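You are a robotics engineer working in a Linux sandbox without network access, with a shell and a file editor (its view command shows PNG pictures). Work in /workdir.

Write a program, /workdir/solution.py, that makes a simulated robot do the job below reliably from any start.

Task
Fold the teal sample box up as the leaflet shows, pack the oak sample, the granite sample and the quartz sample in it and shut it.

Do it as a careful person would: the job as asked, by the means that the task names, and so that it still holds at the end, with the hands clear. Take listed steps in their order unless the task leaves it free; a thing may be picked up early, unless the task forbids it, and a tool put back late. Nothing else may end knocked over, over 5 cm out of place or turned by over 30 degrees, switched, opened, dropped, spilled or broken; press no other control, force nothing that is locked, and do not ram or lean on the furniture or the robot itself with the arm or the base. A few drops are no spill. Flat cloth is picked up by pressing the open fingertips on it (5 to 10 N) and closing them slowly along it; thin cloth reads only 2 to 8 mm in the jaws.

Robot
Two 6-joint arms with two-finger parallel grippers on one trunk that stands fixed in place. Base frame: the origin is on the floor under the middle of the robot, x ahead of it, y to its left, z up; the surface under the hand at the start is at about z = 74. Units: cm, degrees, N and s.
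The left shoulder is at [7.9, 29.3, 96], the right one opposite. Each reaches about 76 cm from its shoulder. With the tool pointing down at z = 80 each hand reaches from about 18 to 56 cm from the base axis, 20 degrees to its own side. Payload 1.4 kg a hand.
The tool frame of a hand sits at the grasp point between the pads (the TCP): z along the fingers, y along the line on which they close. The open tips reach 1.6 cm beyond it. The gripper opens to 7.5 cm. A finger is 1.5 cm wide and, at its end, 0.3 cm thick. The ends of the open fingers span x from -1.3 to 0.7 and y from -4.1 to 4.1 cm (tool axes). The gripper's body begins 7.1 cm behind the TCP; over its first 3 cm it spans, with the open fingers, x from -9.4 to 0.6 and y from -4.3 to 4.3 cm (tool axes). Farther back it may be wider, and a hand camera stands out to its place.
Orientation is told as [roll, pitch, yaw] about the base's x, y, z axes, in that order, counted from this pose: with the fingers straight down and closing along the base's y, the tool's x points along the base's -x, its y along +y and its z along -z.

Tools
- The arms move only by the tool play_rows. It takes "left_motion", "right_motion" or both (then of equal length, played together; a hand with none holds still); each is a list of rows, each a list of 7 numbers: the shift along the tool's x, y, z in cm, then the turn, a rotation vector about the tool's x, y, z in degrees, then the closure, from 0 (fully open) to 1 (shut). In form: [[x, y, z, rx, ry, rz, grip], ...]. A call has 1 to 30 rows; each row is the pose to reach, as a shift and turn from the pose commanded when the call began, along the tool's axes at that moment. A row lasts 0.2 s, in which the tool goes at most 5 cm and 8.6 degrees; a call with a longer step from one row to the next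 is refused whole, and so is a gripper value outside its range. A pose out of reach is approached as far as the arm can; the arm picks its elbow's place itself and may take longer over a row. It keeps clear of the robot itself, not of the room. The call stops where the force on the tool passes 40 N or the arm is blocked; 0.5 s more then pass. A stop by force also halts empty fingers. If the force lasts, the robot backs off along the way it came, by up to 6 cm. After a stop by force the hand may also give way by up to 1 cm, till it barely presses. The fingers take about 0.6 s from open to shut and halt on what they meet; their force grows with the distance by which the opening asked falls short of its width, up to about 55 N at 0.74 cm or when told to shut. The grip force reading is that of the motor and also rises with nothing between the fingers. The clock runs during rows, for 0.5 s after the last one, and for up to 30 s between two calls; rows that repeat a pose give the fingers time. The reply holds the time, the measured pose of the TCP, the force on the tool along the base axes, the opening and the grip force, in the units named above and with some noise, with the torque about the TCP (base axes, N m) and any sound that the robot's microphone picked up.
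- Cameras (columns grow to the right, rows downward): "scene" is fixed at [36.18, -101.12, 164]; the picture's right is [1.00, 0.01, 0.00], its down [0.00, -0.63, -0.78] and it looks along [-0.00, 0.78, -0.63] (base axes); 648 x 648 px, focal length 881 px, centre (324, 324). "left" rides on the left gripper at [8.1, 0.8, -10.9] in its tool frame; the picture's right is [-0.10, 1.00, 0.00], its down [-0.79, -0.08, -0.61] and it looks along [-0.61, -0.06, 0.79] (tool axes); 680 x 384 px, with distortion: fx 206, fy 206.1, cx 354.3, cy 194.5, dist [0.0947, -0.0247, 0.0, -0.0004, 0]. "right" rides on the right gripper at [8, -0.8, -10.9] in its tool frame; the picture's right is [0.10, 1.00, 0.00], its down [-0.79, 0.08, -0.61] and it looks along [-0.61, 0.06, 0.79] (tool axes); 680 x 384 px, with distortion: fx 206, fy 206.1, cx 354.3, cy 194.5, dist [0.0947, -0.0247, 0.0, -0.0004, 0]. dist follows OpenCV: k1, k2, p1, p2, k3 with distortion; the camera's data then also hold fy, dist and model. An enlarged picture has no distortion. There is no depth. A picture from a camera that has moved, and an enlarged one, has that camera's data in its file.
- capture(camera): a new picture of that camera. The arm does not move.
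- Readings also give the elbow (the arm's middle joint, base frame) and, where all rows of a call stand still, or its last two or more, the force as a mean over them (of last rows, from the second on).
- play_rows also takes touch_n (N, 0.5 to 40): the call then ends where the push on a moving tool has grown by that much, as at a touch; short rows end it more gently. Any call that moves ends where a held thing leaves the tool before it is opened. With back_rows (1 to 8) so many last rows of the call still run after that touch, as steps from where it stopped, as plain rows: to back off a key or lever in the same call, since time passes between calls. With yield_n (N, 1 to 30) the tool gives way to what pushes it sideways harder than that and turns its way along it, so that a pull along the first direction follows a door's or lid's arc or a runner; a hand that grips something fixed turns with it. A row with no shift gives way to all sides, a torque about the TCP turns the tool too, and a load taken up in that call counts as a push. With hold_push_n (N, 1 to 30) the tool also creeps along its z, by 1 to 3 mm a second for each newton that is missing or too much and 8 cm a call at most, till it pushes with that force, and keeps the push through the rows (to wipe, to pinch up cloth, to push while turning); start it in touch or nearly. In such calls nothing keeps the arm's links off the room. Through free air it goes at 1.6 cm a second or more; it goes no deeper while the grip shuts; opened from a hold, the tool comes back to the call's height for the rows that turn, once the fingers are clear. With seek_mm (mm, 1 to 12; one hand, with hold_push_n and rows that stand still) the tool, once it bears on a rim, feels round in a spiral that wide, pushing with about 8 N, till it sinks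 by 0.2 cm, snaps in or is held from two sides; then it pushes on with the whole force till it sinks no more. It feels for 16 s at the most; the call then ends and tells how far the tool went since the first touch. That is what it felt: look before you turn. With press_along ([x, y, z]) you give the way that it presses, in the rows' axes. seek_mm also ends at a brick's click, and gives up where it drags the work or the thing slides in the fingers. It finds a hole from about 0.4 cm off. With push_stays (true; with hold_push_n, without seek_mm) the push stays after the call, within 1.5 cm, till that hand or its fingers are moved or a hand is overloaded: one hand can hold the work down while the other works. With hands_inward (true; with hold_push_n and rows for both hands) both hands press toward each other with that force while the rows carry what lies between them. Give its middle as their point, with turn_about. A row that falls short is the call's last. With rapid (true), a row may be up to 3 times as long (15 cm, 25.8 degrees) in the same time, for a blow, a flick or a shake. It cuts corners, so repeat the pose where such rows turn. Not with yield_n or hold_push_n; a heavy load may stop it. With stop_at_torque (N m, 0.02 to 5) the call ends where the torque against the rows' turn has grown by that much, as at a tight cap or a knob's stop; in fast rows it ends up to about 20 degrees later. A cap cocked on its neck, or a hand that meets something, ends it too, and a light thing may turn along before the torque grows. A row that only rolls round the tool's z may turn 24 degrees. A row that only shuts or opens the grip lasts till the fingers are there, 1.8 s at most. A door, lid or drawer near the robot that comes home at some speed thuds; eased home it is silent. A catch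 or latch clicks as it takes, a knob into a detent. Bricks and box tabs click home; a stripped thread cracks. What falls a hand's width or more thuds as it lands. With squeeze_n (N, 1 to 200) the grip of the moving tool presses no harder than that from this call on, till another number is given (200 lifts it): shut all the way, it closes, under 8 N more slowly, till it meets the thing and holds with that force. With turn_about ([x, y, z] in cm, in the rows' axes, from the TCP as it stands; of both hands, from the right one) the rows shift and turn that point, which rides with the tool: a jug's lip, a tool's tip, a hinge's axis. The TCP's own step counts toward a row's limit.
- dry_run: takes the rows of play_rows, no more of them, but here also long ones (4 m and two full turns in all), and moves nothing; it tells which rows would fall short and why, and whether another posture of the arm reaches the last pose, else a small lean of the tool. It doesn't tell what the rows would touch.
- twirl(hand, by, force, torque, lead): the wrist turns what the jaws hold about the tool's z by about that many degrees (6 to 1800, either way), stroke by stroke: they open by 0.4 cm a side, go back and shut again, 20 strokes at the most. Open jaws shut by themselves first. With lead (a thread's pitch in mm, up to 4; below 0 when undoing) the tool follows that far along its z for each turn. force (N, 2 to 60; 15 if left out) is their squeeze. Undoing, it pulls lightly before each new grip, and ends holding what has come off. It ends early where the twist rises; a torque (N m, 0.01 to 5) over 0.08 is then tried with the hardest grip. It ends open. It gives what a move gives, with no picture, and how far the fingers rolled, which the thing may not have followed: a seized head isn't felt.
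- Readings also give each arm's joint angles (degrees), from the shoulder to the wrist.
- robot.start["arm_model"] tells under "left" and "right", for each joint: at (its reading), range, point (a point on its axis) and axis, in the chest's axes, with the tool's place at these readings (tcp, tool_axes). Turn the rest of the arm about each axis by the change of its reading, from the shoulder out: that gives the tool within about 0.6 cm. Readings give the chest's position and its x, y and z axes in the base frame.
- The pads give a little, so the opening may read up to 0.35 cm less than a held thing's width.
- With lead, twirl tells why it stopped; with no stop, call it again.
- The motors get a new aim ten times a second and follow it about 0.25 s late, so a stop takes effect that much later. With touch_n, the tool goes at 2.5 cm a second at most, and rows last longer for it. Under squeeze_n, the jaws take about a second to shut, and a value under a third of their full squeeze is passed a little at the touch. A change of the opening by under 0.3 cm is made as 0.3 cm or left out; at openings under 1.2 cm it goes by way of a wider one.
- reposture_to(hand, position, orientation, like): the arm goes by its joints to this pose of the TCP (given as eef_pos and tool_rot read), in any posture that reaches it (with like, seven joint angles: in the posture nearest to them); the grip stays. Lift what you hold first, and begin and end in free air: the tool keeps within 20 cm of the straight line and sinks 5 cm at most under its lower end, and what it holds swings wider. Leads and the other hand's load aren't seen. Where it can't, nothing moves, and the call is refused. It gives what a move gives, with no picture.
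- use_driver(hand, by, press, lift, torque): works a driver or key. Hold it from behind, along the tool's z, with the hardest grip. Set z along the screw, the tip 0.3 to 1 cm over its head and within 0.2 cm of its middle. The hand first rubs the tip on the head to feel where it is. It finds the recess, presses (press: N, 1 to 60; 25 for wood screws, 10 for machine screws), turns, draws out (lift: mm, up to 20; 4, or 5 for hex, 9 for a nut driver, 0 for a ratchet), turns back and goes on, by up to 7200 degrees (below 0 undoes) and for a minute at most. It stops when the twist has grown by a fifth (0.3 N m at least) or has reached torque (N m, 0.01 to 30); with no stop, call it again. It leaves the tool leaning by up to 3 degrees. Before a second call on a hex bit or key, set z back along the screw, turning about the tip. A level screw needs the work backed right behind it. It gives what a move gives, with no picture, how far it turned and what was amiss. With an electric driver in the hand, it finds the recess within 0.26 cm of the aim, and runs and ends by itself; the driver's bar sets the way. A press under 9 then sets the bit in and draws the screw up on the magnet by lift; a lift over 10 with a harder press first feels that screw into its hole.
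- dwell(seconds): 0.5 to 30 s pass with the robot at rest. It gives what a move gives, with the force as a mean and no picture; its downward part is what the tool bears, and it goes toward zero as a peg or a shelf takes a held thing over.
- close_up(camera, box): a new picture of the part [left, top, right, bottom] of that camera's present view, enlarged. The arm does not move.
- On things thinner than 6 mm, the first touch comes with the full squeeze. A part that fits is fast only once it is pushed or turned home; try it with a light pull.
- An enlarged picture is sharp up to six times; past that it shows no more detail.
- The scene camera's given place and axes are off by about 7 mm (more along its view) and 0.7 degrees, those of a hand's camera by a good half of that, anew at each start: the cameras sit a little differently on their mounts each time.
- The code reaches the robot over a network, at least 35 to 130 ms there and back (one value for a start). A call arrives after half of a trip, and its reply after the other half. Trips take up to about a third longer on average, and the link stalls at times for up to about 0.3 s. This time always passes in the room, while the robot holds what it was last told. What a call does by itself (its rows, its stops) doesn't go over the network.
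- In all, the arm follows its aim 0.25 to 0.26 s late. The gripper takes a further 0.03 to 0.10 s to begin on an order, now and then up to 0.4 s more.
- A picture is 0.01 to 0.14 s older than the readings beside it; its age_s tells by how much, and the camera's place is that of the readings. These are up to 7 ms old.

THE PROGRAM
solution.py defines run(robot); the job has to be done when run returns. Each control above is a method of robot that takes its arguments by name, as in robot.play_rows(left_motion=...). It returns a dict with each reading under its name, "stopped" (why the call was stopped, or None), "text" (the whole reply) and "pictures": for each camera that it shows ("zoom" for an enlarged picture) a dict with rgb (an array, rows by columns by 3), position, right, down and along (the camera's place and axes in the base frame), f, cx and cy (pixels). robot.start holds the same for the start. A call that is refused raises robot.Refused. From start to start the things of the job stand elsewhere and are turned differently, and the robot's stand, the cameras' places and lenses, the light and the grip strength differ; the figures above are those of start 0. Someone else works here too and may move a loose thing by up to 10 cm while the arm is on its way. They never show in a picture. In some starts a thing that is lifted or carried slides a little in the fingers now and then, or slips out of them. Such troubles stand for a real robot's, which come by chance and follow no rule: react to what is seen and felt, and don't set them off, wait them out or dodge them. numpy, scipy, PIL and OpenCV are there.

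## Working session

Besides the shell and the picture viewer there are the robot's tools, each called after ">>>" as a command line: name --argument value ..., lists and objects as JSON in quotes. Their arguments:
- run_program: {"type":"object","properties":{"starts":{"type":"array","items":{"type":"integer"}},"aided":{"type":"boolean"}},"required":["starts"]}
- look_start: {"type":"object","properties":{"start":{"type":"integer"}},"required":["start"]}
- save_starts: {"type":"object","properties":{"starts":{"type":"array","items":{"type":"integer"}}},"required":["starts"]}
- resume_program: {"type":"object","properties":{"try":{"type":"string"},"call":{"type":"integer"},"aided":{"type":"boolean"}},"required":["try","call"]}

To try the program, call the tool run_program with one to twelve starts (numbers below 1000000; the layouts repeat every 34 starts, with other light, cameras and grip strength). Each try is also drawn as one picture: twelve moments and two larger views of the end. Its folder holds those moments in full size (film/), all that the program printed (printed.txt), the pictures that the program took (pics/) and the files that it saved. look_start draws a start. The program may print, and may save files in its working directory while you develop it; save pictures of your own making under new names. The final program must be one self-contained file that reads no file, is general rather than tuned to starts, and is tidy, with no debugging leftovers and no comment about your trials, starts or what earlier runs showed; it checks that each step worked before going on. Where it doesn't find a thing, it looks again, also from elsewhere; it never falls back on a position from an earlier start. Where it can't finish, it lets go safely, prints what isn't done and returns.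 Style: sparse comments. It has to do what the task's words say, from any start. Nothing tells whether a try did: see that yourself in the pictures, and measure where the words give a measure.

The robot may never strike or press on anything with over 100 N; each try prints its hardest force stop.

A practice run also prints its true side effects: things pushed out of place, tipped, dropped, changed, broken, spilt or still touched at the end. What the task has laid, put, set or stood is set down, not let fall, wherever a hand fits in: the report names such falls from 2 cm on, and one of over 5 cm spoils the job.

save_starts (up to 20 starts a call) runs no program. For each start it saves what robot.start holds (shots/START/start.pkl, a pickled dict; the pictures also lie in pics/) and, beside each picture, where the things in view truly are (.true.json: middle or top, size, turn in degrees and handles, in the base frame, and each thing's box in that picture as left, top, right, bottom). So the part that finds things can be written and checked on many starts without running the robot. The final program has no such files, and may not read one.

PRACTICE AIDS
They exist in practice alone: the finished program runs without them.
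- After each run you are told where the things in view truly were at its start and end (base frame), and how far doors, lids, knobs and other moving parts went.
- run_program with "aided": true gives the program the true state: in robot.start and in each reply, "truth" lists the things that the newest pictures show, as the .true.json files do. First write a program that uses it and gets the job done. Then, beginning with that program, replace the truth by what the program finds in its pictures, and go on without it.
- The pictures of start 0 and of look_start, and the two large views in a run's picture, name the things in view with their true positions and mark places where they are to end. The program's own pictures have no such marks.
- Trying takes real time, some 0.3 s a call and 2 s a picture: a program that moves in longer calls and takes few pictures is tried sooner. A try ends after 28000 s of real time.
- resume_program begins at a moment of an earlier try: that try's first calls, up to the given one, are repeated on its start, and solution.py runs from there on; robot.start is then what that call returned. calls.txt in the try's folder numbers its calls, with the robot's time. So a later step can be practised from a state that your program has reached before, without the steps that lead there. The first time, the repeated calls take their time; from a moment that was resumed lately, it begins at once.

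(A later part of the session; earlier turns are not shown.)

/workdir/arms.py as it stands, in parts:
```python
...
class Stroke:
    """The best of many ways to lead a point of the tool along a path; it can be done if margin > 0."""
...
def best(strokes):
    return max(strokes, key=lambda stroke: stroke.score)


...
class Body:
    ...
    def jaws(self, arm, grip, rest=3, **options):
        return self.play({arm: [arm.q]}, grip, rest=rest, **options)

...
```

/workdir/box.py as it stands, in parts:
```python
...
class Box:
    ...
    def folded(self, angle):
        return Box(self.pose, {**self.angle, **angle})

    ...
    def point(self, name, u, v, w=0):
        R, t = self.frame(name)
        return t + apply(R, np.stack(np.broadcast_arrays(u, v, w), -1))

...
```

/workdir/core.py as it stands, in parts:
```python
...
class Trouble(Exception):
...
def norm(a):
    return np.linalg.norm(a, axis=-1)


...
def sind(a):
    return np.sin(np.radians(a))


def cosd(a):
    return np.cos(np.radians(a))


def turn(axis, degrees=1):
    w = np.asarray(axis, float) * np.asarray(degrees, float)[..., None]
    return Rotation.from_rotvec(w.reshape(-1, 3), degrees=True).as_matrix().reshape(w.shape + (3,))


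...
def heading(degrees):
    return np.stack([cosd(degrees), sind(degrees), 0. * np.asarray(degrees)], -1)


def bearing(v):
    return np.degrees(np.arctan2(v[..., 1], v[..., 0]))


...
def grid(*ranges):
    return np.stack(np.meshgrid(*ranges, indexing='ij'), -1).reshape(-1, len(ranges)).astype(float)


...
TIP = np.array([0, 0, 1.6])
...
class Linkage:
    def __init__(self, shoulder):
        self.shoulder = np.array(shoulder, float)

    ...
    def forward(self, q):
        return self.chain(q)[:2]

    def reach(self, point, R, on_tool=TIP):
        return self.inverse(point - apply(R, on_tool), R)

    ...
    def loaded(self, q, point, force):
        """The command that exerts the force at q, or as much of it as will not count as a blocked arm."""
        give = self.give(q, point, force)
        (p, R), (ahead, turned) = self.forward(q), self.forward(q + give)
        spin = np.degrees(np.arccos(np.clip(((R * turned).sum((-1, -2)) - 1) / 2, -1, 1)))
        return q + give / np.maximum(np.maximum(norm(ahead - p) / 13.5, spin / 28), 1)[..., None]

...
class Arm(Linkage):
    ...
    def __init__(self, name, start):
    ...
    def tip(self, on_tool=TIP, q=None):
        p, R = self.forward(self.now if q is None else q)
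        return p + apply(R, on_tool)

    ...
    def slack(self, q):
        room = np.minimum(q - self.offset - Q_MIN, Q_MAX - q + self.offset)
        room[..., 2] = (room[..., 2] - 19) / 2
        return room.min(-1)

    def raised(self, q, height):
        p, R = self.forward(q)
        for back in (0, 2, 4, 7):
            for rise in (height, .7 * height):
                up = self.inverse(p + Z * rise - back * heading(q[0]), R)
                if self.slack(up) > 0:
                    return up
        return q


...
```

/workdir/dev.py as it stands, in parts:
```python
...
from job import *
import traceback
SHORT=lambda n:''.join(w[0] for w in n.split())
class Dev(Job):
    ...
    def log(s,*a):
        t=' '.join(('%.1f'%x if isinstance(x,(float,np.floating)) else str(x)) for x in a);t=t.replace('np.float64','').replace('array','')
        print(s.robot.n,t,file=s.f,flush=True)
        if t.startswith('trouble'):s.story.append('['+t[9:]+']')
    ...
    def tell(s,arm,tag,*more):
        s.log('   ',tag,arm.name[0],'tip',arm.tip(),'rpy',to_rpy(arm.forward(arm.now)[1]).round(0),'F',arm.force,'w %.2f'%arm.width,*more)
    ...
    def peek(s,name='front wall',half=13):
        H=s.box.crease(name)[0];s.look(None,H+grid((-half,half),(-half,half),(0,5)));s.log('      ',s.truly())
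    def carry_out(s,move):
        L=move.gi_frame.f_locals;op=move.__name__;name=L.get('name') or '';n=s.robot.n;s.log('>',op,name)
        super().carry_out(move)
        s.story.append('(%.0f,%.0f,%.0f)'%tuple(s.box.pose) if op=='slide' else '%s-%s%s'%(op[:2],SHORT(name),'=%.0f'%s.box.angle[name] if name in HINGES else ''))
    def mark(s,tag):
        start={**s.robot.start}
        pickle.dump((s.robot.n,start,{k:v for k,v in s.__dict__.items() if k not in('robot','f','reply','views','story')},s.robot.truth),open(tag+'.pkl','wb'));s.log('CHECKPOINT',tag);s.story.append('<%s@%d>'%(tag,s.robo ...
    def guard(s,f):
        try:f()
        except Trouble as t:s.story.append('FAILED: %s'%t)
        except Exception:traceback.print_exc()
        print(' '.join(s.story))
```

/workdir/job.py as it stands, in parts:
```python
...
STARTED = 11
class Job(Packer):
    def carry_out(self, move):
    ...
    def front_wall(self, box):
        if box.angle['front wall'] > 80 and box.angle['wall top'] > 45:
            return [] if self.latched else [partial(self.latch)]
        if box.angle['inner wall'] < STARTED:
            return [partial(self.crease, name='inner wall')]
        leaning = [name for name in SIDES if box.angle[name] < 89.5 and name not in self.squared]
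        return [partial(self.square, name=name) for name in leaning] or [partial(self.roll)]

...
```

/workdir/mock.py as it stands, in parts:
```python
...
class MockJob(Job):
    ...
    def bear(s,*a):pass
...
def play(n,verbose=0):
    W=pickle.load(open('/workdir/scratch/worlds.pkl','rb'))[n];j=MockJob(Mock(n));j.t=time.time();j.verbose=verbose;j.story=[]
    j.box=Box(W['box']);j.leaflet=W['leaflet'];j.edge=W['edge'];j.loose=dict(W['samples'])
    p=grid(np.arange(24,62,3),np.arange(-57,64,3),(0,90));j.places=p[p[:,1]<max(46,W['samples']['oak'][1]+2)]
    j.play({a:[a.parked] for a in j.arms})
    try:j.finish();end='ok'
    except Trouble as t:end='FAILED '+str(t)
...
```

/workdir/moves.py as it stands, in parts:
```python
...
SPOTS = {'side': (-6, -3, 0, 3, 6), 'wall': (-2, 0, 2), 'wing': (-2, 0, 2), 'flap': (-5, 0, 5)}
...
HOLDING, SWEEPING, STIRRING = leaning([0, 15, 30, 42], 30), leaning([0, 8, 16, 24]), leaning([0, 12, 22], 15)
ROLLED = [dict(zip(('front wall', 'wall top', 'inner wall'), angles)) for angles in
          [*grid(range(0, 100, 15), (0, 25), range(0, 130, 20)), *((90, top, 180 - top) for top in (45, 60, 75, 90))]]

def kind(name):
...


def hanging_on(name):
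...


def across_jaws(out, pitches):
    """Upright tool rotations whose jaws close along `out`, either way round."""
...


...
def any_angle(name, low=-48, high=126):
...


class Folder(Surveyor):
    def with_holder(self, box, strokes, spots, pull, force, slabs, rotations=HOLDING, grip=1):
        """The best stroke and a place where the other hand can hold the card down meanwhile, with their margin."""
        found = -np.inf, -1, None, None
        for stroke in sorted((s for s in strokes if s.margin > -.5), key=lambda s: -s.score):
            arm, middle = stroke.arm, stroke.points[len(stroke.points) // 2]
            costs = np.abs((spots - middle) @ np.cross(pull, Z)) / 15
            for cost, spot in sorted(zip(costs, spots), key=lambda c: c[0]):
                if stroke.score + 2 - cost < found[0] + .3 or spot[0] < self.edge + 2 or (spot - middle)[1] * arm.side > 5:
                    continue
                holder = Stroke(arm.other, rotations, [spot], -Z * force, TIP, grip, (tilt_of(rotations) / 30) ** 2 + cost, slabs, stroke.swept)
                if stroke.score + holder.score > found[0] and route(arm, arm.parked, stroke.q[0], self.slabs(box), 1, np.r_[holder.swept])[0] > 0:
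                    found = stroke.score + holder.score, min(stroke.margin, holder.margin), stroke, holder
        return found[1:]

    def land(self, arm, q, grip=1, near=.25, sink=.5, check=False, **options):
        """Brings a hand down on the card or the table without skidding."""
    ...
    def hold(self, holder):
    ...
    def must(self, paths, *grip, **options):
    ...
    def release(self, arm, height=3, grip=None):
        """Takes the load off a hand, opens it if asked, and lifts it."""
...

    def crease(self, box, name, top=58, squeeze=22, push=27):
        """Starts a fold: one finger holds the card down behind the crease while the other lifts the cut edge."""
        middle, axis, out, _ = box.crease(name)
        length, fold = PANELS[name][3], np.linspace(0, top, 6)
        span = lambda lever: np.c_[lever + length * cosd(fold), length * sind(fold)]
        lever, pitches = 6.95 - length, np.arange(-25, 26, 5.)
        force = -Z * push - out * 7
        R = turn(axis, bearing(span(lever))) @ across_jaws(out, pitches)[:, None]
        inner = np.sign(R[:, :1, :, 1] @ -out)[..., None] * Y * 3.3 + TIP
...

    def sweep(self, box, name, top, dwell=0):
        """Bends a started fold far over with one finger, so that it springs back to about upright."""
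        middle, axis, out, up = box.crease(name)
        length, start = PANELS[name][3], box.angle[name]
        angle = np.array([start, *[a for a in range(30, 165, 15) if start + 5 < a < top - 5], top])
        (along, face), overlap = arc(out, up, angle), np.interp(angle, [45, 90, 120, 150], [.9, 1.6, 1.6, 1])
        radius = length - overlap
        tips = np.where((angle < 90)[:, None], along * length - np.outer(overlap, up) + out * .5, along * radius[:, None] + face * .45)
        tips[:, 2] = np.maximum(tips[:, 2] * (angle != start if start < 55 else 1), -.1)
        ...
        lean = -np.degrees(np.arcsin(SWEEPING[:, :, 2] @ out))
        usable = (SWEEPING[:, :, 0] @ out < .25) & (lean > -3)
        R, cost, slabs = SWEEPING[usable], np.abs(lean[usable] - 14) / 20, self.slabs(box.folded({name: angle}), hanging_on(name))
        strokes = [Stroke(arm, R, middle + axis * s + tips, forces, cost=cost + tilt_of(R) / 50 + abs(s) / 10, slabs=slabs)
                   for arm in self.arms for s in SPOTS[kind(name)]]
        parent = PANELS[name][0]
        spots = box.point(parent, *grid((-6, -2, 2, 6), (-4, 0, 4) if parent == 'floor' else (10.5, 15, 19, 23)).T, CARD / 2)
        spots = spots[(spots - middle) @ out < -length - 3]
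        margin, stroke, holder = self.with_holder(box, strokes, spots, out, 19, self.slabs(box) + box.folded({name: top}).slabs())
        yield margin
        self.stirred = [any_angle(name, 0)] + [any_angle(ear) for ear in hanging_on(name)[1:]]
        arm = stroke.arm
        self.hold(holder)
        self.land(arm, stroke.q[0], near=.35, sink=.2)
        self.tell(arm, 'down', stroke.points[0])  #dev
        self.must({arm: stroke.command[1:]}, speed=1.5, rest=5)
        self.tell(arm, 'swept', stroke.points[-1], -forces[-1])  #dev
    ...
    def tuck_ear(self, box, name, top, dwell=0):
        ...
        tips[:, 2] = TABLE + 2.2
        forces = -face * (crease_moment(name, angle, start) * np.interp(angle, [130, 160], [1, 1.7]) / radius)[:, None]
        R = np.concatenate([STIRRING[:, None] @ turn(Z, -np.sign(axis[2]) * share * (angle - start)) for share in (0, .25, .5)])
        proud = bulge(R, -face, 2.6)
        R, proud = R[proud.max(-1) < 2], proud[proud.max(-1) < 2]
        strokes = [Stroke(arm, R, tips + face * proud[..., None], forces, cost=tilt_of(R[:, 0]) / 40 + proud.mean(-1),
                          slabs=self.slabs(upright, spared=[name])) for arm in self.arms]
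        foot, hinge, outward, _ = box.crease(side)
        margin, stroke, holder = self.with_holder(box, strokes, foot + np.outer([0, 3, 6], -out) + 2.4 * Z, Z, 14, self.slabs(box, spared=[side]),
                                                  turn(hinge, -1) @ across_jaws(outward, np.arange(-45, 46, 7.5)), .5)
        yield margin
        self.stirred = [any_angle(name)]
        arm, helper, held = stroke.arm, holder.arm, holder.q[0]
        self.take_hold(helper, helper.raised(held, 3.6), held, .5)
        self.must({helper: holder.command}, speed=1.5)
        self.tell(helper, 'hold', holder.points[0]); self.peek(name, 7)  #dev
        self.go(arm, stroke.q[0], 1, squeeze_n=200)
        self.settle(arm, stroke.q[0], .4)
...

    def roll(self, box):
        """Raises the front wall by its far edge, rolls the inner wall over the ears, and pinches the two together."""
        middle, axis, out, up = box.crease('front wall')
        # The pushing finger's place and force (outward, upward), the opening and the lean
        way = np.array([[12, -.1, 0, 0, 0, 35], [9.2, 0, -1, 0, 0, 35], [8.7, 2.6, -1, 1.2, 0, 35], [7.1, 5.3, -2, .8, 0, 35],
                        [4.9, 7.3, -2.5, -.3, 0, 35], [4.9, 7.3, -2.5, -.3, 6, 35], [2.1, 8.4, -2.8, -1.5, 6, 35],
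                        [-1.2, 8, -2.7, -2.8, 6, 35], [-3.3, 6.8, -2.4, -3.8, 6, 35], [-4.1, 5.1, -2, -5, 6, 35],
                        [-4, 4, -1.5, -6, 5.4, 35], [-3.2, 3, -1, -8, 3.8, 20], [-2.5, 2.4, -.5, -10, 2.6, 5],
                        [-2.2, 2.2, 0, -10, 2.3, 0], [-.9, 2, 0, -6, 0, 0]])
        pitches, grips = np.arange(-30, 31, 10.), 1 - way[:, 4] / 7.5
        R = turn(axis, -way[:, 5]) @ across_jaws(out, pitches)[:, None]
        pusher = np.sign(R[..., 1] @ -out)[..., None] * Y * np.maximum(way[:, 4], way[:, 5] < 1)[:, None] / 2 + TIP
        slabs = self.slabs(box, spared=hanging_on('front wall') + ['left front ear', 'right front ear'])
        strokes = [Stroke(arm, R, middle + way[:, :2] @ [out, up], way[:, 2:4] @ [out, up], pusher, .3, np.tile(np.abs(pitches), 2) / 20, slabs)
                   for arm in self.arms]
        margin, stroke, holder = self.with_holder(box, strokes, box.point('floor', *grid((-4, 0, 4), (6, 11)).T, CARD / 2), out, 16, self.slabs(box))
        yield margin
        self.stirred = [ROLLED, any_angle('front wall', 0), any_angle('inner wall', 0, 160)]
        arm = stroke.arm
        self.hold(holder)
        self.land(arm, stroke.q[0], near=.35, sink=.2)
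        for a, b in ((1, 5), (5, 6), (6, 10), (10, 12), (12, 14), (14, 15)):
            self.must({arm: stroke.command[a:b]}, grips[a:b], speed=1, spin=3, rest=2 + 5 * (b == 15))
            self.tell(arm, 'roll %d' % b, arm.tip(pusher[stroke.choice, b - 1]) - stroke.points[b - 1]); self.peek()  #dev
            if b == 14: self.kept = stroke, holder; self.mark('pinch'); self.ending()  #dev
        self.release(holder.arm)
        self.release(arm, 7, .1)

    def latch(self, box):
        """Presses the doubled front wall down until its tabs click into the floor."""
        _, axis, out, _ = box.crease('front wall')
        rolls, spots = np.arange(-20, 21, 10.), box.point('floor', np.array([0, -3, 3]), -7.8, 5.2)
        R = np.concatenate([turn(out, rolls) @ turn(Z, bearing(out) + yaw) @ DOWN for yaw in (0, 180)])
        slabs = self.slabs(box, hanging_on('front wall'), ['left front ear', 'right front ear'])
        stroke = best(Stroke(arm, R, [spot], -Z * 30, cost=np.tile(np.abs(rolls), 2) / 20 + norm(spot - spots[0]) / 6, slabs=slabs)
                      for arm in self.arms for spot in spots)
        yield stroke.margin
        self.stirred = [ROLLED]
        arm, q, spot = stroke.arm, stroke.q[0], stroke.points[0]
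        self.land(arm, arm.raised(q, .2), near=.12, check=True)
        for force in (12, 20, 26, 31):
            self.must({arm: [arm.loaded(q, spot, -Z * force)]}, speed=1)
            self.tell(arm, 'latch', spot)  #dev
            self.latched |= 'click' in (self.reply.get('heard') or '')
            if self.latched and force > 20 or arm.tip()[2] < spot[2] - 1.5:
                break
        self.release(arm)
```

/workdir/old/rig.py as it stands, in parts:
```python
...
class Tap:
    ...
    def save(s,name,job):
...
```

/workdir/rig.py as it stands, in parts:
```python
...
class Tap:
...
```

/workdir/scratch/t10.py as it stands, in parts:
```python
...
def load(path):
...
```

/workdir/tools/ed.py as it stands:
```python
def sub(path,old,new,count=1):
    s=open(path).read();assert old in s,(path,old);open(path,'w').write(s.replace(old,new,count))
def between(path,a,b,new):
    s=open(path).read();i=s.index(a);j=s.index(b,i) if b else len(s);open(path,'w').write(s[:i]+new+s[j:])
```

>>> resume_program --try "067_start25" --call 258 --aided true

```text
start 25: the program ran to its end; ended at 457 s after 21 calls; force stops 0; side effects: sample box is still touched; sample box back is still touched; picture: runs/068_start25/film.png
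truly, at the start (base frame, cm): teal sample box middle [43.9, -6.8, 74.1], turned 176.0 degrees; oak sample middle [32.9, 24.1, 75.0], turned -172.0 degrees; teal sample box inside top [43.9, -6.9, 74.3], turned 176.0 degrees; granite sample middle [25.8, -47.2, 75.0], turned 180.0 degrees; quartz sample middle [39.5, -45.6, 75.0], turned -164.0 degrees; teal sample box right lid wing middle [31.5, -27.1, 74.1], turned to 0.0 degrees (shut 90.0, open 0.0); teal sample box lid flap middle [42.0, -37.1, 74.1], turned to 0.0 degrees (shut 90.0, open 0.0); teal sample box lid middle [42.6, -27.4, 74.1], turned to 0.0 degrees (shut 90.0, open 0.0); teal sample box right back ear middle [31.2, -16.5, 74.1], turned to 0.0 degrees (shut 90.0, open 0.0); teal sample box back wall middle [43.3, -17.4, 74.1], turned to -0.0 degrees (shut 90.0, open 0.0); teal sample box left lid wing middle [53.6, -28.5, 74.1], turned to 0.0 degrees (shut 90.0, open 0.0); teal sample box right side middle [31.8, -6.0, 74.1], turned to 0.0 degrees (shut 90.0, open 0.0); teal sample box inner wall middle [45.0, 9.4, 74.1], turned to 0.0 degrees (shut 90.0, open 0.0); teal sample box right front ear middle [32.6, 4.7, 74.1], turned to -0.0 degrees (shut 90.0, open 0.0); teal sample box wall top middle [44.8, 6.6, 74.1], turned to -0.0 degrees (shut 90.0, open 0.0); teal sample box left back ear middle [55.3, -18.1, 74.1], turned to 0.0 degrees (shut 90.0, open 0.0)
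truly, at the end (base frame, cm): teal sample box middle [43.9, -7.5, 74.1], turned 176.0 degrees; oak sample middle [32.9, 24.1, 75.0], turned -172.0 degrees; teal sample box inside top [43.9, -7.6, 74.3], turned 176.0 degrees; granite sample middle [25.8, -47.2, 75.0], turned 180.0 degrees; quartz sample middle [39.5, -45.6, 75.0], turned -164.0 degrees; teal sample box front wall middle [44.5, 0.7, 76.6], turned to 89.5 degrees (shut 90.0, open 0.0); teal sample box inner wall middle [44.5, 0.0, 76.8], turned to 99.7 degrees (shut 90.0, open 0.0); teal sample box back wall middle [43.2, -18.1, 74.1], turned to -0.0 degrees (shut 90.0, open 0.0); teal sample box wall top middle [44.5, 0.4, 79.1], turned to 79.4 degrees (shut 90.0, open 0.0); teal sample box right front ear middle [37.9, 0.8, 76.5], turned to 89.6 degrees (shut 90.0, open 0.0); teal sample box left front ear middle [51.2, -0.1, 76.6], turned to 89.6 degrees (shut 90.0, open 0.0); teal sample box lid middle [42.5, -28.1, 74.2], turned to 0.0 degrees (shut 90.0, open 0.0); teal sample box left back ear middle [53.7, -18.6, 76.6], turned to -18.0 degrees (shut 90.0, open 0.0); teal sample box right back ear middle [31.8, -16.5, 76.6], turned to -43.2 degrees (shut 90.0, open 0.0); teal sample box right side middle [34.4, -6.8, 76.6], turned to 91.4 degrees (shut 90.0, open 0.0); teal sample box left side middle [53.6, -8.2, 76.6], turned to 89.8 degrees (shut 90.0, open 0.0)
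truly, parts that move: teal sample box right lid wing turns from 90 (shut) to 0 (open) degrees: 0 at the start, 0 to 0.3 on the way, 0.3 at the end; teal sample box lid flap turns from 90 (shut) to 0 (open) degrees: 0 at the start, 0 to 0 on the way, 0 at the end; teal sample box lid turns from 90 (shut) to 0 (open) degrees: 0 at the start, 0 to 0.1 on the way, 0 at the end; teal sample box right back ear turns from 90 (shut) to 0 (open) degrees: 0 at the start, -43.2 to 0 on the way, -43.2 at the end; teal sample box back wall turns from 90 (shut) to 0 (open) degrees: -0 at the start, -0.2 to 6.3 on the way, -0 at the end; teal sample box left lid wing turns from 90 (shut) to 0 (open) degrees: 0 at the start, 0 to 0 on the way, 0 at the end; teal sample box right side turns from 90 (shut) to 0 (open) degrees: 0 at the start, 0 to 91.5 on the way, 91.4 at the end; teal sample box inner wall turns from 90 (shut) to 0 (open) degrees: 0 at the start, 0 to 110.1 on the way, 99.7 at the end
```

```bash
cd /workdir; cut -c1-230 runs/068_start25/log.txt
```

```text
259     sq34 l tip [43.9  1.  74.8] rpy [ 0. -8. -4.] F [ 1.5 -0.5  3.6] w 0.87 34.5 None
260        TRUE [ 43.9  -7.5 176. ] ls 90 rs 91 lfe 90 rfe 90 lbe -18 rbe -43 fw 90 wt 70 iw 110
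261     sq200 l tip [43.9  1.  74.8] rpy [ 0. -8. -4.] F [ 1.6 -1.4  2.7] w 0.84 58.9 None
262        TRUE [ 43.9  -7.5 176. ] ls 90 rs 91 lfe 90 rfe 90 lbe -18 rbe -43 fw 90 wt 70 iw 110
263     sq15 l tip [43.9  1.  74.8] rpy [ 0. -8. -4.] F [ 1.4 -1.2  2.3] w 0.87 18.6 None
264        TRUE [ 43.9  -7.5 176. ] ls 90 rs 91 lfe 90 rfe 90 lbe -18 rbe -43 fw 90 wt 70 iw 110
265     sq8 l tip [44.   1.  74.8] rpy [ 0. -8. -4.] F [ 1.1 -1.1  2.1] w 0.91 7.4 None
266        TRUE [ 43.9  -7.5 176. ] ls 90 rs 91 lfe 90 rfe 90 lbe -18 rbe -43 fw 90 wt 70 iw 110
267     sq3 l tip [44.   1.  74.8] rpy [ 0. -8. -4.] F [ 1.  -1.2  2.2] w 0.91 7.8 None
268        TRUE [ 43.9  -7.5 176. ] ls 90 rs 91 lfe 90 rfe 90 lbe -18 rbe -43 fw 90 wt 70 iw 110
269     push14 l tip [43.9  1.1 74.7] rpy [ 0. -8. -4.] F [ 0.6 -1.3  7.8] w 0.91 5.9 None
270        TRUE [ 43.9  -7.5 176. ] ls 90 rs 91 lfe 90 rfe 90 lbe -18 rbe -43 fw 90 wt 77 iw 103
271     push24 l tip [43.8  1.2 74. ] rpy [ 1. -8. -4.] F [ 0.8 -1.1 16.3] w 0.91 6.2 None
272        TRUE [ 43.9  -7.5 176. ] ls 90 rs 91 lfe 90 rfe 90 lbe -18 rbe -43 fw 90 wt 80 iw 101
274     w1.3 l tip [44.   1.  74.2] rpy [ 0. -9. -4.] F [ 0.9 -0.5  0.3] w 1.33 0.0 None
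275        TRUE [ 43.9  -7.5 176. ] ls 90 rs 91 lfe 90 rfe 90 lbe -18 rbe -43 fw 90 wt 79 iw 100
276     w1.7 l tip [44.   1.1 74.2] rpy [ 1. -9. -4.] F [ 1.1 -0.8  0.6] w 1.75 0.6 None
277        TRUE [ 43.9  -7.5 176. ] ls 90 rs 91 lfe 90 rfe 90 lbe -18 rbe -43 fw 90 wt 79 iw 100
278     w2.2 l tip [43.9  1.3 74.2] rpy [ 1. -9. -4.] F [ 0.8 -0.3  0.6] w 2.24 0.0 None
279        TRUE [ 43.9  -7.5 176. ] ls 90 rs 91 lfe 90 rfe 90 lbe -18 rbe -43 fw 90 wt 79 iw 100
```

```bash
cd /workdir
python - <<'E'
from dev import *
n,start,st,tr=pickle.load(open('runs/066_start25/ears.pkl','rb'))
L,Rr=st['arms']
print(Rr.errors,L.errors)
for arm in(Rr,L):
  for tip,rpy in(((44.6,7.6,74.7),(-2,-20,-5)),((46,9,74.1),(-2,-20,-5)),((43,8.2,75.6),(1,-13,-5)),((43.7,9,74.3),(-2,-13,-5)),((42.5,6.7,75.9),(1,-8,-3))):
    R=Rotation.from_euler('xyz',rpy,degrees=True).as_matrix()@DOWN
    q=arm.reach(np.array(tip),R);print(arm.name,q,q-arm.offset,arm.slack(q))
E
```

```text
[-0.4  0.2  0.9 -0.6 -1.3 -0.4  0.4  0.4  0.3 -0.1 -0.2  0.4 -0.4 -0.1 -0.2] [ 0.3  1.  -0.1 -3.   0.7  1.8 -1.   0.6  0.5 -0.6  0.2  0.2 -0.1 -0.  -0.4]
right [46.5 67.9 35.1 65.8 16.8 50.2] [46.9 67.7 34.2 66.4 18.1 50.5] 7.575075376354015
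right [46.4 78.3 15.5 75.  16.8 50.1] [46.9 78.1 14.6 75.5 18.1 50.5] -2.191495850276735
right [45.6 68.1 32.2 70.6  9.4 49.7] [46.  68.  31.2 71.2 10.7 50.1] 6.122350288037843
right [46.3 83.7  3.7 86.  11.4 50.9] [46.7 83.5  2.8 86.5 12.7 51.2] -8.100172141412612
right [43.5 68.2 31.4 74.1  5.1 46.1] [43.9 68.  30.4 74.7  6.4 46.5] 5.724456805751151
left [-30.6  45.4  80.5  35.1  -6.7 -24.2] [-30.9  44.4  80.6  38.1  -7.3 -25.9] 30.69576005312088
left [-28.2  47.1  78.9  34.7  -5.9 -21.8] [-28.4  46.1  79.1  37.7  -6.5 -23.6] 30.030616234064503
left [-30.9  47.1  73.8  47.8  -6.5 -25.3] [-31.2  46.1  73.9  50.8  -7.2 -27.1] 27.47305594923015
left [-28.4  48.   75.7  43.6  -3.3 -22.8] [-28.7  47.   75.8  46.6  -3.9 -24.6] 28.395380447574624
left [-31.8  51.6  64.3  57.5  -4.7 -28.6] [-32.1  50.7  64.5  60.5  -5.4 -30.4] 22.728801620652206
```

```bash
cd /workdir && python - <<'E'
import sys;sys.path.insert(0,'tools')
from ed import *
between('moves.py','    def crease(','    def sweep(','''    def crease(self, box, name, top=58, squeeze=22):
        """Starts a fold: one finger holds the card down behind the crease while the other lifts the cut edge."""
        middle, axis, out, _ = box.crease(name)
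        length, fold, pitches, force = PANELS[name][3], np.linspace(0, top, 6), np.arange(-25, 26, 5.), -27 * Z - 7 * out

        def rolling(R, width):
            """Tool rotations and the inner fingertip's place on the tool, as the jaws roll over it."""
            span = np.c_[width - length + length * cosd(fold), length * sind(fold)]
            span, R = np.r_[[7.5 * heading(-2.3)[:2]], span], R[..., None, :, :]
            tips = TIP - X * np.clip(8 * R[..., 2, :1], -.6, .6) + Y * (np.sign(R[..., 1] @ -out) * (norm(span) / 2 + .1))[..., None]
            return turn(axis, bearing(span)) @ R, tips
        spots = [middle + axis * s - out * (6.95 - length) + Z * CARD / 2 for s in SPOTS[kind(name)]]
        spots = [p for p in spots if min(p[0], p[0] + 7.7 * out[0]) > self.edge + 1]
        if not spots:
            yield -1
        (R, fingers), slabs = rolling(across_jaws(out, pitches), 6.8), self.slabs(box, spared=hanging_on(name))
        stroke = best(Stroke(arm, R, [spot] * 7, force, fingers, .1, np.tile(np.abs(pitches), 2) / 25 + norm(spot - middle) / 12, slabs)
                      for arm in self.arms for spot in spots)
        yield stroke.margin
        self.stirred = [any_angle(name, 0, 60)]
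        arm, spot, finger = stroke.arm, stroke.points[0], fingers[stroke.choice, 0]
        self.land(arm, stroke.q[0], 0, .15, check=True, squeeze_n=squeeze)
        self.tell(arm, 'landed', arm.tip(finger) - spot)  #dev
        self.must({arm: [arm.loaded(stroke.q[0], spot + out * 1.6, force * Z)]}, speed=1)
        self.bear(arm, arm.tip(finger) + out * 1.6, force)
        self.tell(arm, 'bear', arm.tip(finger) - spot, arm.tip(finger * [1, -1, 1]) - spot - out * 7.7, 'cop', (100*arm.torque+np.cross(Z*1.6,arm.force)) @ axis / max(arm.force[2], 1))  #dev
        self.jaws(arm, 1, 8, squeeze_n=squeeze)
        self.tell(arm, 'clamp', self.reply[arm.name + '_grasp_force'])  #dev
        if arm.width < length + .6:
            raise Trouble('the finger slid over the edge')
        R, fingers = rolling(arm.forward(arm.now)[1], arm.width)
        spot = arm.tip(fingers[1])
        self.play({arm: arm.loaded(arm.reach(spot, R, fingers), spot, force)[2:]}, rest=1)
        self.tell(arm, 'rolled')  #dev
        self.release(arm, 4, 0)

''')
between('moves.py','    def roll(','    def latch(','''    def roll(self, box):
        """Raises the front wall by its far edge, rolls the inner wall over the ears, and sets its tabs in their slots."""
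        middle, axis, out, up = box.crease('front wall')
        # The pushing finger's place and force (outward, upward), the opening and the lean
        rising = [[12, -.1, 0, 0, 0, 35], [9.2, 0, -1, 0, 0, 35], [8.7, 2.6, -1, 1.2, 0, 35], [7.1, 5.3, -2, 1.2, 0, 35],
                  [4.9, 7.3, -2.5, .5, 0, 35], [4.9, 7.3, -2.5, -.3, 6, 35], [2.1, 8.4, -2.8, -1.5, 6, 35],
                  [-1.2, 8, -2.7, -2.8, 6, 35], [-3.3, 6.8, -2.4, -3.8, 6, 35]]
        risen = [[3.5, 6.5, 0, 0, 6, 35], [-1.5, 6.8, -3, 0, 6, 35], [-4.1, 6.4, -4, 0, 6, 35]]
        way = np.array((rising if box.angle['front wall'] < 30 else risen) + [
            [-4.1, 5.1, -2, -5, 6, 35], [-4, 3.7, -1.5, -5, 5.4, 35], [-3.2, 2.4, -1, -4.5, 3.8, 20], [-2.2, 1.7, 0, -5, 2.3, 0],
            [-.9, 1.7, 0, -2, 0, 0], [-.9, 1.2, 0, -19, 0, 0]])
        pitches, grips = np.arange(-30, 31, 10.), 1 - way[:, 4] / 7.5
        R = turn(axis, -way[:, 5]) @ across_jaws(out, pitches)[:, None]
        pusher = np.sign(R[..., 1] @ -out)[..., None] * Y * np.maximum(way[:, 4], way[:, 5] < 1)[:, None] / 2 + TIP
        slabs = self.slabs(box, spared=hanging_on('front wall') + ['left front ear', 'right front ear'])
        strokes = [Stroke(arm, R, middle + way[:, :2] @ [out, up], way[:, 2:4] @ [out, up], pusher, .3, np.tile(np.abs(pitches), 2) / 20, slabs)
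                   for arm in self.arms]
        spots = box.point('floor', *grid((-4, 0, 4), (1, 4, 7, 11)).T, CARD / 2)
        margin, stroke, holder = self.with_holder(box, strokes, spots, lambda stroke: norm(spots - middle) / 10, 16, self.slabs(box))
        yield margin
        self.stirred = [ROLLED, any_angle('front wall', 0), any_angle('inner wall', 0, 160)]
        arm = stroke.arm
        self.hold(holder)
        self.land(arm, stroke.q[0], grips[0], .35, .2)
        for part in np.split(np.arange(1, len(way) - 2), np.flatnonzero(np.diff(grips[1:-2]) < 0) + 1):
            self.must({arm: stroke.command[part]}, grips[part], speed=1, spin=3)
            self.tell(arm, 'roll', arm.tip(pusher[stroke.choice, part[-1]]) - stroke.points[part[-1]]); self.peek()  #dev
        self.must({arm: stroke.command[-2:-1]}, 1, speed=1, rest=7, squeeze_n=45)
        self.tell(arm, 'pinch'); self.peek()  #dev
        self.release(holder.arm)
        self.jaws(arm, 1, 6, squeeze_n=8)
        self.must({arm: stroke.command[-1:]}, speed=1)
        self.tell(arm, 'seated', stroke.points[-1], self.reply.get('heard')); self.peek()  #dev
        self.latched = 'click' in (self.reply.get('heard') or '')
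        self.release(arm, 7, .1)

''')
between('moves.py','    def with_holder(','                holder = Stroke(','''    def with_holder(self, box, strokes, spots, costs, force, slabs, rotations=HOLDING, grip=1):
        """The best stroke and a place where the other hand can hold the card down meanwhile, with their margin."""
        found = -np.inf, -1, None, None
        for stroke in sorted((s for s in strokes if s.margin > -.5), key=lambda s: -s.score):
            arm, middle = stroke.arm, stroke.points[len(stroke.points) // 2]
            for cost, spot in sorted(zip(costs(stroke), spots), key=lambda c: c[0]):
                if stroke.score + 2 - cost < found[0] + .3 or spot[0] < self.edge + 2 or (spot - middle)[1] * arm.side > 5:
                    continue
''')
sub('moves.py',"self.with_holder(box, strokes, spots, out, 19, self.slabs(box) + box.folded({name: top}).slabs())","""self.with_holder(box, strokes, spots, lambda stroke: np.abs((spots - stroke.points[0]) @ axis) / 15, 19,
                                                  self.slabs(box) + box.folded({name: top}).slabs())""")
sub('moves.py',"foot + np.outer([0, 3, 6], -out) + 2.4 * Z, Z, 14, self.slabs(box, spared=[side]),\n                                                  turn(","foot + np.outer([0, 3, 6], -out) + 2.4 * Z, lambda stroke: [0, 0, 0], 14,\n                                                  self.slabs(box, spared=[side]), turn(")
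sub('moves.py',"(0, 25), range(0, 130, 20))","(0, 25, 55), range(0, 130, 20))")
sub('core.py',"                if self.slack(up) > 0:","                if self.slack(up) > (0 if height > 2 else -5):")
sub('job.py',"if box.angle['inner wall'] < STARTED:","if box.angle['inner wall'] < STARTED and box.angle['front wall'] < STARTED:")
# dev: light checkpoints after every move
between('dev.py','    def __init__','    def log','''    def __init__(s,robot,resume=None,n=None):
        s.f=open('log.txt','w');s.saved=False
        if resume:
            m,start,state,truth=pickle.load(open(resume,'rb'))
            if start is None:start,state['scene']=pickle.load(open(os.path.dirname(resume)+'/start.pkl','rb'))
            tap=Tap(robot);tap.start=start;tap.n=n or m;tap.truth={**truth,**tap.truth}
            s.squared=set();s.__dict__.update(state);s.robot=tap;s.reply=robot.start
            for a in s.arms:a.tried=[]
        else:super().__init__(Tap(robot))
        s.robot.out=s.log;s.story=[]
''')
between('dev.py','    def mark','    def guard','''    def save(s,tag):
        if not s.saved:pickle.dump(({**s.robot.start},s.scene),open('start.pkl','wb'));s.saved=True
        pickle.dump((s.robot.n,None,{k:v for k,v in s.__dict__.items() if k not in('robot','f','reply','views','story','scene','saved')},s.robot.truth),open(tag+'.pkl','wb'))
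    def mark(s,tag):
        s.save(tag);s.log('CHECKPOINT',tag);s.story.append('<%s@%d>'%(tag,s.robot.n))
''')
sub('dev.py',"        super().carry_out(move)\n","        super().carry_out(move);s.save('c%d'%s.robot.n)\n")
sub('dev.py',"import traceback","import traceback,os")
E
sed -i 's/^        self.land(arm, stroke.q\[0\], grips\[0\], .35, .2)/        self.land(arm, stroke.q[0], grips[0], .35, .2)/' moves.py
python mock.py 25 13 2>&1 | cut -c1-360 | tail -40
cat > solution.py <<'E'
import sys;sys.path.insert(0,'/workdir')
from dev import *
def run(robot):
    j=Dev(robot,'/workdir/runs/066_start25/ears.pkl')
    j.guard(j.finish)
E
```

```text
25 ok 6s cr-rs cr-ls sw-rs sw-ls tu-rfe carry-oak (38,0,180) tu-lfe cr-iw ro- la- tu-rbe tu-lbe cr-lw cr-rw sw-lw sw-rw cr-f sw-f carry-oak carry-granite carry-quartz li- sh-
13 ok 7s cr-ls cr-rs sw-rs sw-ls tu-rfe (38,0,0) tu-lfe cr-iw ro- la- tu-lbe tu-rbe cr-rw cr-lw sw-rw sw-lw cr-f sw-f carry-oak carry-granite carry-quartz li- sh-
```

```bash
cd /workdir && python - <<'E'
import sys;sys.path.insert(0,'tools')
from ed import *
between('moves.py','        for part in np.split(np.arange(1, len(way) - 2)','        self.must({arm: stroke.command[-2:-1]}','''        self.must({arm: stroke.command[1:-2]}, grips[1:-2], speed=1, spin=3)
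        self.tell(arm, 'rolled', arm.tip(pusher[stroke.choice, -3]) - stroke.points[-3]); self.peek()  #dev
''')
E
python mock.py 25 2>&1 | cut -c1-360 | tail -40
```

```text
25 ok 6s cr-rs cr-ls sw-rs sw-ls tu-rfe carry-oak (38,0,180) tu-lfe cr-iw ro- la- tu-rbe tu-lbe cr-lw cr-rw sw-lw sw-rw cr-f sw-f carry-oak carry-granite carry-quartz li- sh-
```

>>> resume_program --try "066_start25" --call 193 --aided true

```text
start 25: the program ran to its end; ended at 663 s after 208 calls; force stops 0; side effects: none; picture: runs/069_start25/film.png
truly, at the start (base frame, cm): teal sample box middle [43.9, -6.8, 74.1], turned 176.0 degrees; oak sample middle [32.9, 24.1, 75.0], turned -172.0 degrees; teal sample box inside top [43.9, -6.9, 74.3], turned 176.0 degrees; granite sample middle [25.8, -47.2, 75.0], turned 180.0 degrees; quartz sample middle [39.5, -45.6, 75.0], turned -164.0 degrees; teal sample box right lid wing middle [31.5, -27.1, 74.1], turned to 0.0 degrees (shut 90.0, open 0.0); teal sample box lid flap middle [42.0, -37.1, 74.1], turned to 0.0 degrees (shut 90.0, open 0.0); teal sample box lid middle [42.6, -27.4, 74.1], turned to 0.0 degrees (shut 90.0, open 0.0); teal sample box right back ear middle [31.2, -16.5, 74.1], turned to 0.0 degrees (shut 90.0, open 0.0); teal sample box back wall middle [43.3, -17.4, 74.1], turned to -0.0 degrees (shut 90.0, open 0.0); teal sample box left lid wing middle [53.6, -28.5, 74.1], turned to 0.0 degrees (shut 90.0, open 0.0); teal sample box right side middle [31.8, -6.0, 74.1], turned to 0.0 degrees (shut 90.0, open 0.0); teal sample box inner wall middle [45.0, 9.4, 74.1], turned to 0.0 degrees (shut 90.0, open 0.0); teal sample box right front ear middle [32.6, 4.7, 74.1], turned to -0.0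 degrees (shut 90.0, open 0.0); teal sample box wall top middle [44.8, 6.6, 74.1], turned to -0.0 degrees (shut 90.0, open 0.0); teal sample box left back ear middle [55.3, -18.1, 74.1], turned to 0.0 degrees (shut 90.0, open 0.0)
truly, at the end (base frame, cm): teal sample box middle [43.7, -9.6, 74.2], turned 176.0 degrees; oak sample middle [32.9, 24.1, 75.0], turned -172.0 degrees; teal sample box inside top [43.7, -9.8, 74.3], turned 176.0 degrees; granite sample middle [25.8, -47.2, 75.0], turned 180.0 degrees; quartz sample middle [39.5, -45.7, 75.0], turned -165.0 degrees; teal sample box right lid wing middle [31.2, -29.8, 74.2], turned to 0.2 degrees (shut 90.0, open 0.0); teal sample box right back ear middle [31.6, -18.6, 76.6], turned to -43.2 degrees (shut 90.0, open 0.0); teal sample box lid middle [42.3, -30.3, 74.2], turned to -0.0 degrees (shut 90.0, open 0.0); teal sample box lid flap middle [41.6, -39.9, 74.2], turned to 0.0 degrees (shut 90.0, open 0.0); teal sample box back wall middle [43.0, -20.2, 74.2], turned to 0.0 degrees (shut 90.0, open 0.0); teal sample box right side middle [34.1, -9.0, 76.6], turned to 91.0 degrees (shut 90.0, open 0.0); teal sample box left back ear middle [53.5, -20.8, 76.6], turned to -17.7 degrees (shut 90.0, open 0.0); teal sample box left lid wing middle [53.3, -31.4, 74.2], turned to 0.0 degrees (shut 90.0, open 0.0); teal sample box right front ear middle [37.6, -1.3, 76.6], turned to 89.5 degrees (shut 90.0, open 0.0); teal sample box left side middle [53.4, -10.3, 76.6], turned to 89.5 degrees (shut 90.0, open 0.0); teal sample box inner wall middle [44.3, -0.9, 79.2], turned to 77.7 degrees (shut 90.0, open 0.0)
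truly, parts that move: teal sample box right lid wing turns from 90 (shut) to 0 (open) degrees: 0 at the start, 0 to 0.3 on the way, 0.2 at the end; teal sample box lid flap turns from 90 (shut) to 0 (open) degrees: 0 at the start, 0 to 0 on the way, 0 at the end; teal sample box lid turns from 90 (shut) to 0 (open) degrees: 0 at the start, 0 to 0.1 on the way, -0 at the end; teal sample box right back ear turns from 90 (shut) to 0 (open) degrees: 0 at the start, -43.2 to 0 on the way, -43.2 at the end; teal sample box back wall turns from 90 (shut) to 0 (open) degrees: -0 at the start, -0.2 to 0.2 on the way, 0 at the end; teal sample box left lid wing turns from 90 (shut) to 0 (open) degrees: 0 at the start, 0 to 0 on the way, 0 at the end; teal sample box right side turns from 90 (shut) to 0 (open) degrees: 0 at the start, 0 to 91.5 on the way, 91 at the end; teal sample box inner wall turns from 90 (shut) to 0 (open) degrees: 0 at the start, -0.1 to 130.1 on the way, 77.7 at the end
<sides@193> <ears@193> cr-iw=21 ro- ro- ro- ro- ro- ro- FAILED: rolling the front wall
```

```bash
cd /workdir; cut -c1-250 runs/069_start25/log.txt
```

```text
193 CHECKPOINT sides
193 CHECKPOINT ears
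193 rolling the front wall [('crease', 'inner wall')] [1.4]
193 > crease inner wall
196 confirm 0.87 [-0.2  0.   0. ]
199     landed l tip [46.   9.1 74.2] rpy [ -2. -25.  -4.] F [-2.1  0.4  4.8] w 7.49 [ 0. -0.  0.]
201     bear l tip [45.1  9.4 73.3] rpy [ -1. -23.  -6.] F [-0.2  5.6 26.3] w 7.49 [-1.   0.3 -0.9] [-0.7  0.3 -1.4] cop -2.4
202     clamp l tip [45.   9.3 73.3] rpy [ -1. -23.  -5.] F [-0.1  5.2 26.5] w 6.57 17.8
203     rolled l tip [45.4  7.5 75.8] rpy [ 43. -17. -22.] F [-1.1  7.2 29.8] w 5.47
204   !! ['stopped in row 4 (left hand): the held thing left the tool; the commanded pose is now the measured one'] stopped in row 4 (left hand): the held thing left the tool; the commanded pose is now the measured one [0.9, 0.0, -0.7] [-0.3, -0.1, -
215   seen 0.91 [ 44.   -7.3 176. ] ls 90(1.0) rs 92(1.0) lfe 91(0.8) rfe 91(0.9) lbe -19(0.9) rbe -42(1.0) wt 5(0.8) iw 21(1.0) TRUE [ 43.8  -7.8 176. ] ls 90 rs 92 lfe 91 rfe 91 lbe -18 rbe -43 iw 21
215 rolling the front wall [('roll', None)] [1.2]
215 > roll 
218 confirm 0.94 [-0.1  0.2  0. ]
222     hold r tip [43.9 -8.6 74. ] rpy [ 13.   7. -29.] F [-0.1  0.3 13.6] w 0.00 [43.9 -8.3 74.3]
228     rolled l tip [44.   0.1 75. ] rpy [ 0. -9. -4.] F [-1.8  1.3  1.6] w 2.17 [-0.5  0.3 -0.9]
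229        TRUE [ 43.8  -7.8 176. ] ls 90 rs 92 lfe 90 rfe 90 lbe -18 rbe -43 fw 88 wt 69 iw 95
230     pinch l tip [44.1  0.7 75. ] rpy [ 1. -9. -4.] F [ 0.8 -0.3  0.2] w 0.84
231        TRUE [ 43.8  -7.8 176. ] ls 90 rs 91 lfe 90 rfe 90 lbe -18 rbe -43 fw 90 wt 67 iw 113
235     seated l tip [43.9  0.8 74.9] rpy [ 1. -9. -4.] F [ 1.3 -0.5 18.1] w 0.84 [44.5 -0.  75.4] None
236        TRUE [ 43.9  -7.8 176. ] ls 90 rs 91 lfe 90 rfe 90 lbe -18 rbe -43 fw 90 wt 67 iw 113
246   seen 0.88 [ 43.9  -7.  175.9] ls 91(0.9) rs 92(1.0) lfe 88(0.7) rfe 88(0.9) lbe -19(0.9) rbe -42(0.9) fw 53(0.8) wt 58(0.3) iw 44(0.7) TRUE [ 43.8  -7.5 176. ] ls 90 rs 91 lfe 89 rfe 90 lbe -18 rbe -43 fw 52 wt 37 iw 67
246 rolling the front wall [('roll', None)] [2.]
246 > roll 
249 confirm 0.92 [-0.1  0.3  0.1]
253     hold r tip [44.  -8.4 74. ] rpy [ 13.   7. -29.] F [ 0.4  0.1 14.5] w 0.00 [43.8 -8.  74.3]
259     rolled l tip [44.2  0.9 78.6] rpy [  1. -10.  -4.] F [-3.1  3.1 13.4] w 2.36 [-0.2  0.9  2.7]
260        TRUE [ 43.8  -7.6 176. ] ls 90 rs 91 lfe 89 rfe 92 lbe -18 rbe -43 fw 78 wt 47 iw 78
261     pinch l tip [44.3  0.8 78.8] rpy [  0. -10.  -4.] F [-1.7  1.3 12.2] w 0.61
262        TRUE [ 43.8  -7.6 176. ] ls 90 rs 91 lfe 90 rfe 90 lbe -18 rbe -43 fw 90 wt 40 iw 128
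266     seated l tip [44.   1.1 78.1] rpy [ 1. -9. -4.] F [-2.5  1.7 28.7] w 0.76 [44.4  0.2 75.4] None
267        TRUE [ 43.8  -7.6 176. ] ls 90 rs 91 lfe 90 rfe 90 lbe -18 rbe -43 fw 90 wt 45 iw 114
277   seen 0.83 [ 43.8  -7.7 176. ] ls 90(0.9) rs 93(1.0) lfe 89(0.8) rfe 87(0.7) lbe -20(0.8) rbe -42(0.9) fw 73(0.3) wt 59(0.5) iw 22(0.6) TRUE [ 43.8  -8.2 176. ] ls 90 rs 91 lfe 89 rfe 90 lbe -18 rbe -43 fw 52 wt 37 iw 74
277 rolling the front wall [('roll', None)] [2.5]
277 > roll 
280 confirm 0.82 [-0.1  0.4  0.1]
284     hold r tip [ 43.4 -12.   73.9] rpy [ 14.  -1. -60.] F [ 0.8  0.6 14.1] w 0.00 [ 43.5 -11.7  74.3]
290     rolled l tip [44.2  0.4 78.6] rpy [ 0. -9. -4.] F [-3.2  3.5 14.4] w 2.32 [-0.1  1.   2.7]
291        TRUE [ 43.8  -8.2 176. ] ls 90 rs 91 lfe 89 rfe 92 lbe -18 rbe -43 fw 77 wt 36 iw 89
292     pinch l tip [44.3  0.1 78.8] rpy [ -1. -10.  -4.] F [-2.   1.9 11.9] w 0.61
293        TRUE [ 43.8  -8.2 176. ] ls 90 rs 91 lfe 90 rfe 90 lbe -18 rbe -43 fw 91 wt 35 iw 130
297     seated l tip [43.9  0.3 78.2] rpy [ 0. -9. -4.] F [-1.6  1.7 28.8] w 0.68 [44.3 -0.4 75.4] None
298        TRUE [ 43.8  -8.2 176. ] ls 90 rs 91 lfe 90 rfe 90 lbe -18 rbe -43 fw 90 wt 38 iw 124
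308   seen 0.75 [ 43.8  -8.2 176.1] ls 90(0.9) rs 92(1.0) lfe 101(0.2) rfe 94(0.2) lbe -19(0.9) rbe -43(0.8) fw 110(0.1) iw 79(0.4) TRUE [ 43.7  -8.8 176. ] ls 90 rs 91 lfe 89 rfe 90 lbe -18 rbe -43 fw 52 wt 37 iw 77
308 rolling the front wall [('roll', None)] [2.]
308 > roll 
311 confirm 0.73 [-0.2  0.3  0. ]
315     hold r tip [43.7 -9.6 74. ] rpy [ 14.  -0. -30.] F [ 0.5  0.6 13.6] w 0.00 [43.7 -9.2 74.3]
321     rolled l tip [44.1 -0.5 78.7] rpy [  1. -20.  -4.] F [-3.6  3.5 14.8] w 2.47 [-0.2  0.6  2.9]
322        TRUE [ 43.8  -8.9 176. ] ls 90 rs 91 lfe 91 rfe 92 lbe -18 rbe -43 fw 78 wt 42 iw 82
323     pinch l tip [44.2 -0.5 78.9] rpy [  1. -20.  -4.] F [-3.3  1.8 14.3] w 0.57
324        TRUE [ 43.8  -8.9 176. ] ls 90 rs 91 lfe 90 rfe 90 lbe -18 rbe -43 fw 90 wt 39 iw 128
328     seated l tip [43.8 -0.1 78. ] rpy [  1. -19.  -5.] F [-3.7  1.8 29.9] w 0.68 [44.2 -1.  75.4] None
329        TRUE [ 43.8  -8.9 176. ] ls 90 rs 91 lfe 90 rfe 90 lbe -18 rbe -43 fw 90 wt 43 iw 123
339   seen 0.89 [ 43.7  -8.8 176. ] ls 91(1.0) rs 92(1.0) lfe 101(0.2) rfe 90(0.8) lbe -19(0.9) rbe -42(0.9) fw 56(0.8) iw 111(0.8) TRUE [ 43.7  -9.3 176. ] ls 90 rs 91 lfe 89 rfe 90 lbe -18 rbe -43 fw 52 wt 37 iw 77
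339 rolling the front wall [('roll', None)] [2.2]
339 > roll 
342 confirm 0.86 [-0.2  0.4 -0.1]
346     hold r tip [ 43.6 -13.   74. ] rpy [15. -0. -0.] F [ 0.3 -0.2 14.8] w 0.00 [ 43.5 -12.8  74.3]
352     rolled l tip [44.2 -0.8 78.6] rpy [  0. -10.  -4.] F [-3.   3.  14.1] w 2.36 [-0.1  0.9  2.7]
353        TRUE [ 43.7  -9.4 176. ] ls 90 rs 91 lfe 89 rfe 91 lbe -18 rbe -43 fw 76 wt 35 iw 90
354     pinch l tip [44.2 -1.1 78.8] rpy [ -0. -10.  -4.] F [-0.6  1.  12. ] w 0.57
355        TRUE [ 43.7  -9.4 176. ] ls 90 rs 91 lfe 90 rfe 90 lbe -18 rbe -43 fw 91 wt 35 iw 130
359     seated l tip [43.9 -0.8 78.3] rpy [ 0. -9. -4.] F [-1.8  1.6 29.3] w 0.68 [44.3 -1.6 75.4] None
360        TRUE [ 43.7  -9.4 176. ] ls 90 rs 91 lfe 90 rfe 90 lbe -18 rbe -43 fw 90 wt 39 iw 125
370   seen 0.76 [ 43.7  -9.  176.2] ls 90(0.9) rs 92(1.0) lfe 101(0.0) rfe 91(0.0) lbe -19(0.9) rbe -43(0.9) fw 104(0.2) iw 82(0.4) TRUE [ 43.7  -9.5 176. ] ls 90 rs 91 lfe 89 rfe 90 lbe -18 rbe -43 fw 52 wt 37 iw 78
370 rolling the front wall [('roll', None)] [2.9]
370 > roll 
373 confirm 0.71 [-0.2  0.4 -0. ]
377     hold r tip [ 43.4 -13.3  74. ] rpy [12. -8. -1.] F [ 0.6  0.7 13. ] w 0.00 [ 43.4 -13.   74.3]
383     rolled l tip [44.  -1.5 78.8] rpy [  1. -20.  -4.] F [-3.5  3.1 14.4] w 2.47 [-0.1  0.4  2.9]
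384        TRUE [ 43.7  -9.6 176. ] ls 89 rs 91 lfe 91 rfe 92 lbe -18 rbe -43 fw 82 wt 40 iw 79
385     pinch l tip [44.2 -1.2 78.9] rpy [  1. -21.  -4.] F [-2.7  1.3 14.6] w 0.61
386        TRUE [ 43.7  -9.6 176. ] ls 90 rs 91 lfe 90 rfe 90 lbe -18 rbe -43 fw 90 wt 45 iw 126
390     seated l tip [43.8 -0.8 78.1] rpy [  2. -20.  -5.] F [-3.1  1.9 30.1] w 0.68 [44.1 -1.8 75.4] None
391        TRUE [ 43.7  -9.6 176. ] ls 90 rs 91 lfe 90 rfe 90 lbe -18 rbe -43 fw 90 wt 47 iw 120
401   seen 0.84 [ 43.7  -9.1 175.9] ls 90(1.0) rs 92(1.0) lfe 101(0.5) rfe 91(0.5) lbe -19(0.9) rbe -43(0.9) fw 90(0.3) wt 59(0.7) iw 39(0.3) TRUE [ 43.7  -9.6 176. ] ls 90 rs 91 lfe 89 rfe 90 lbe -18 rbe -43 fw 52 wt 37 iw 78
```

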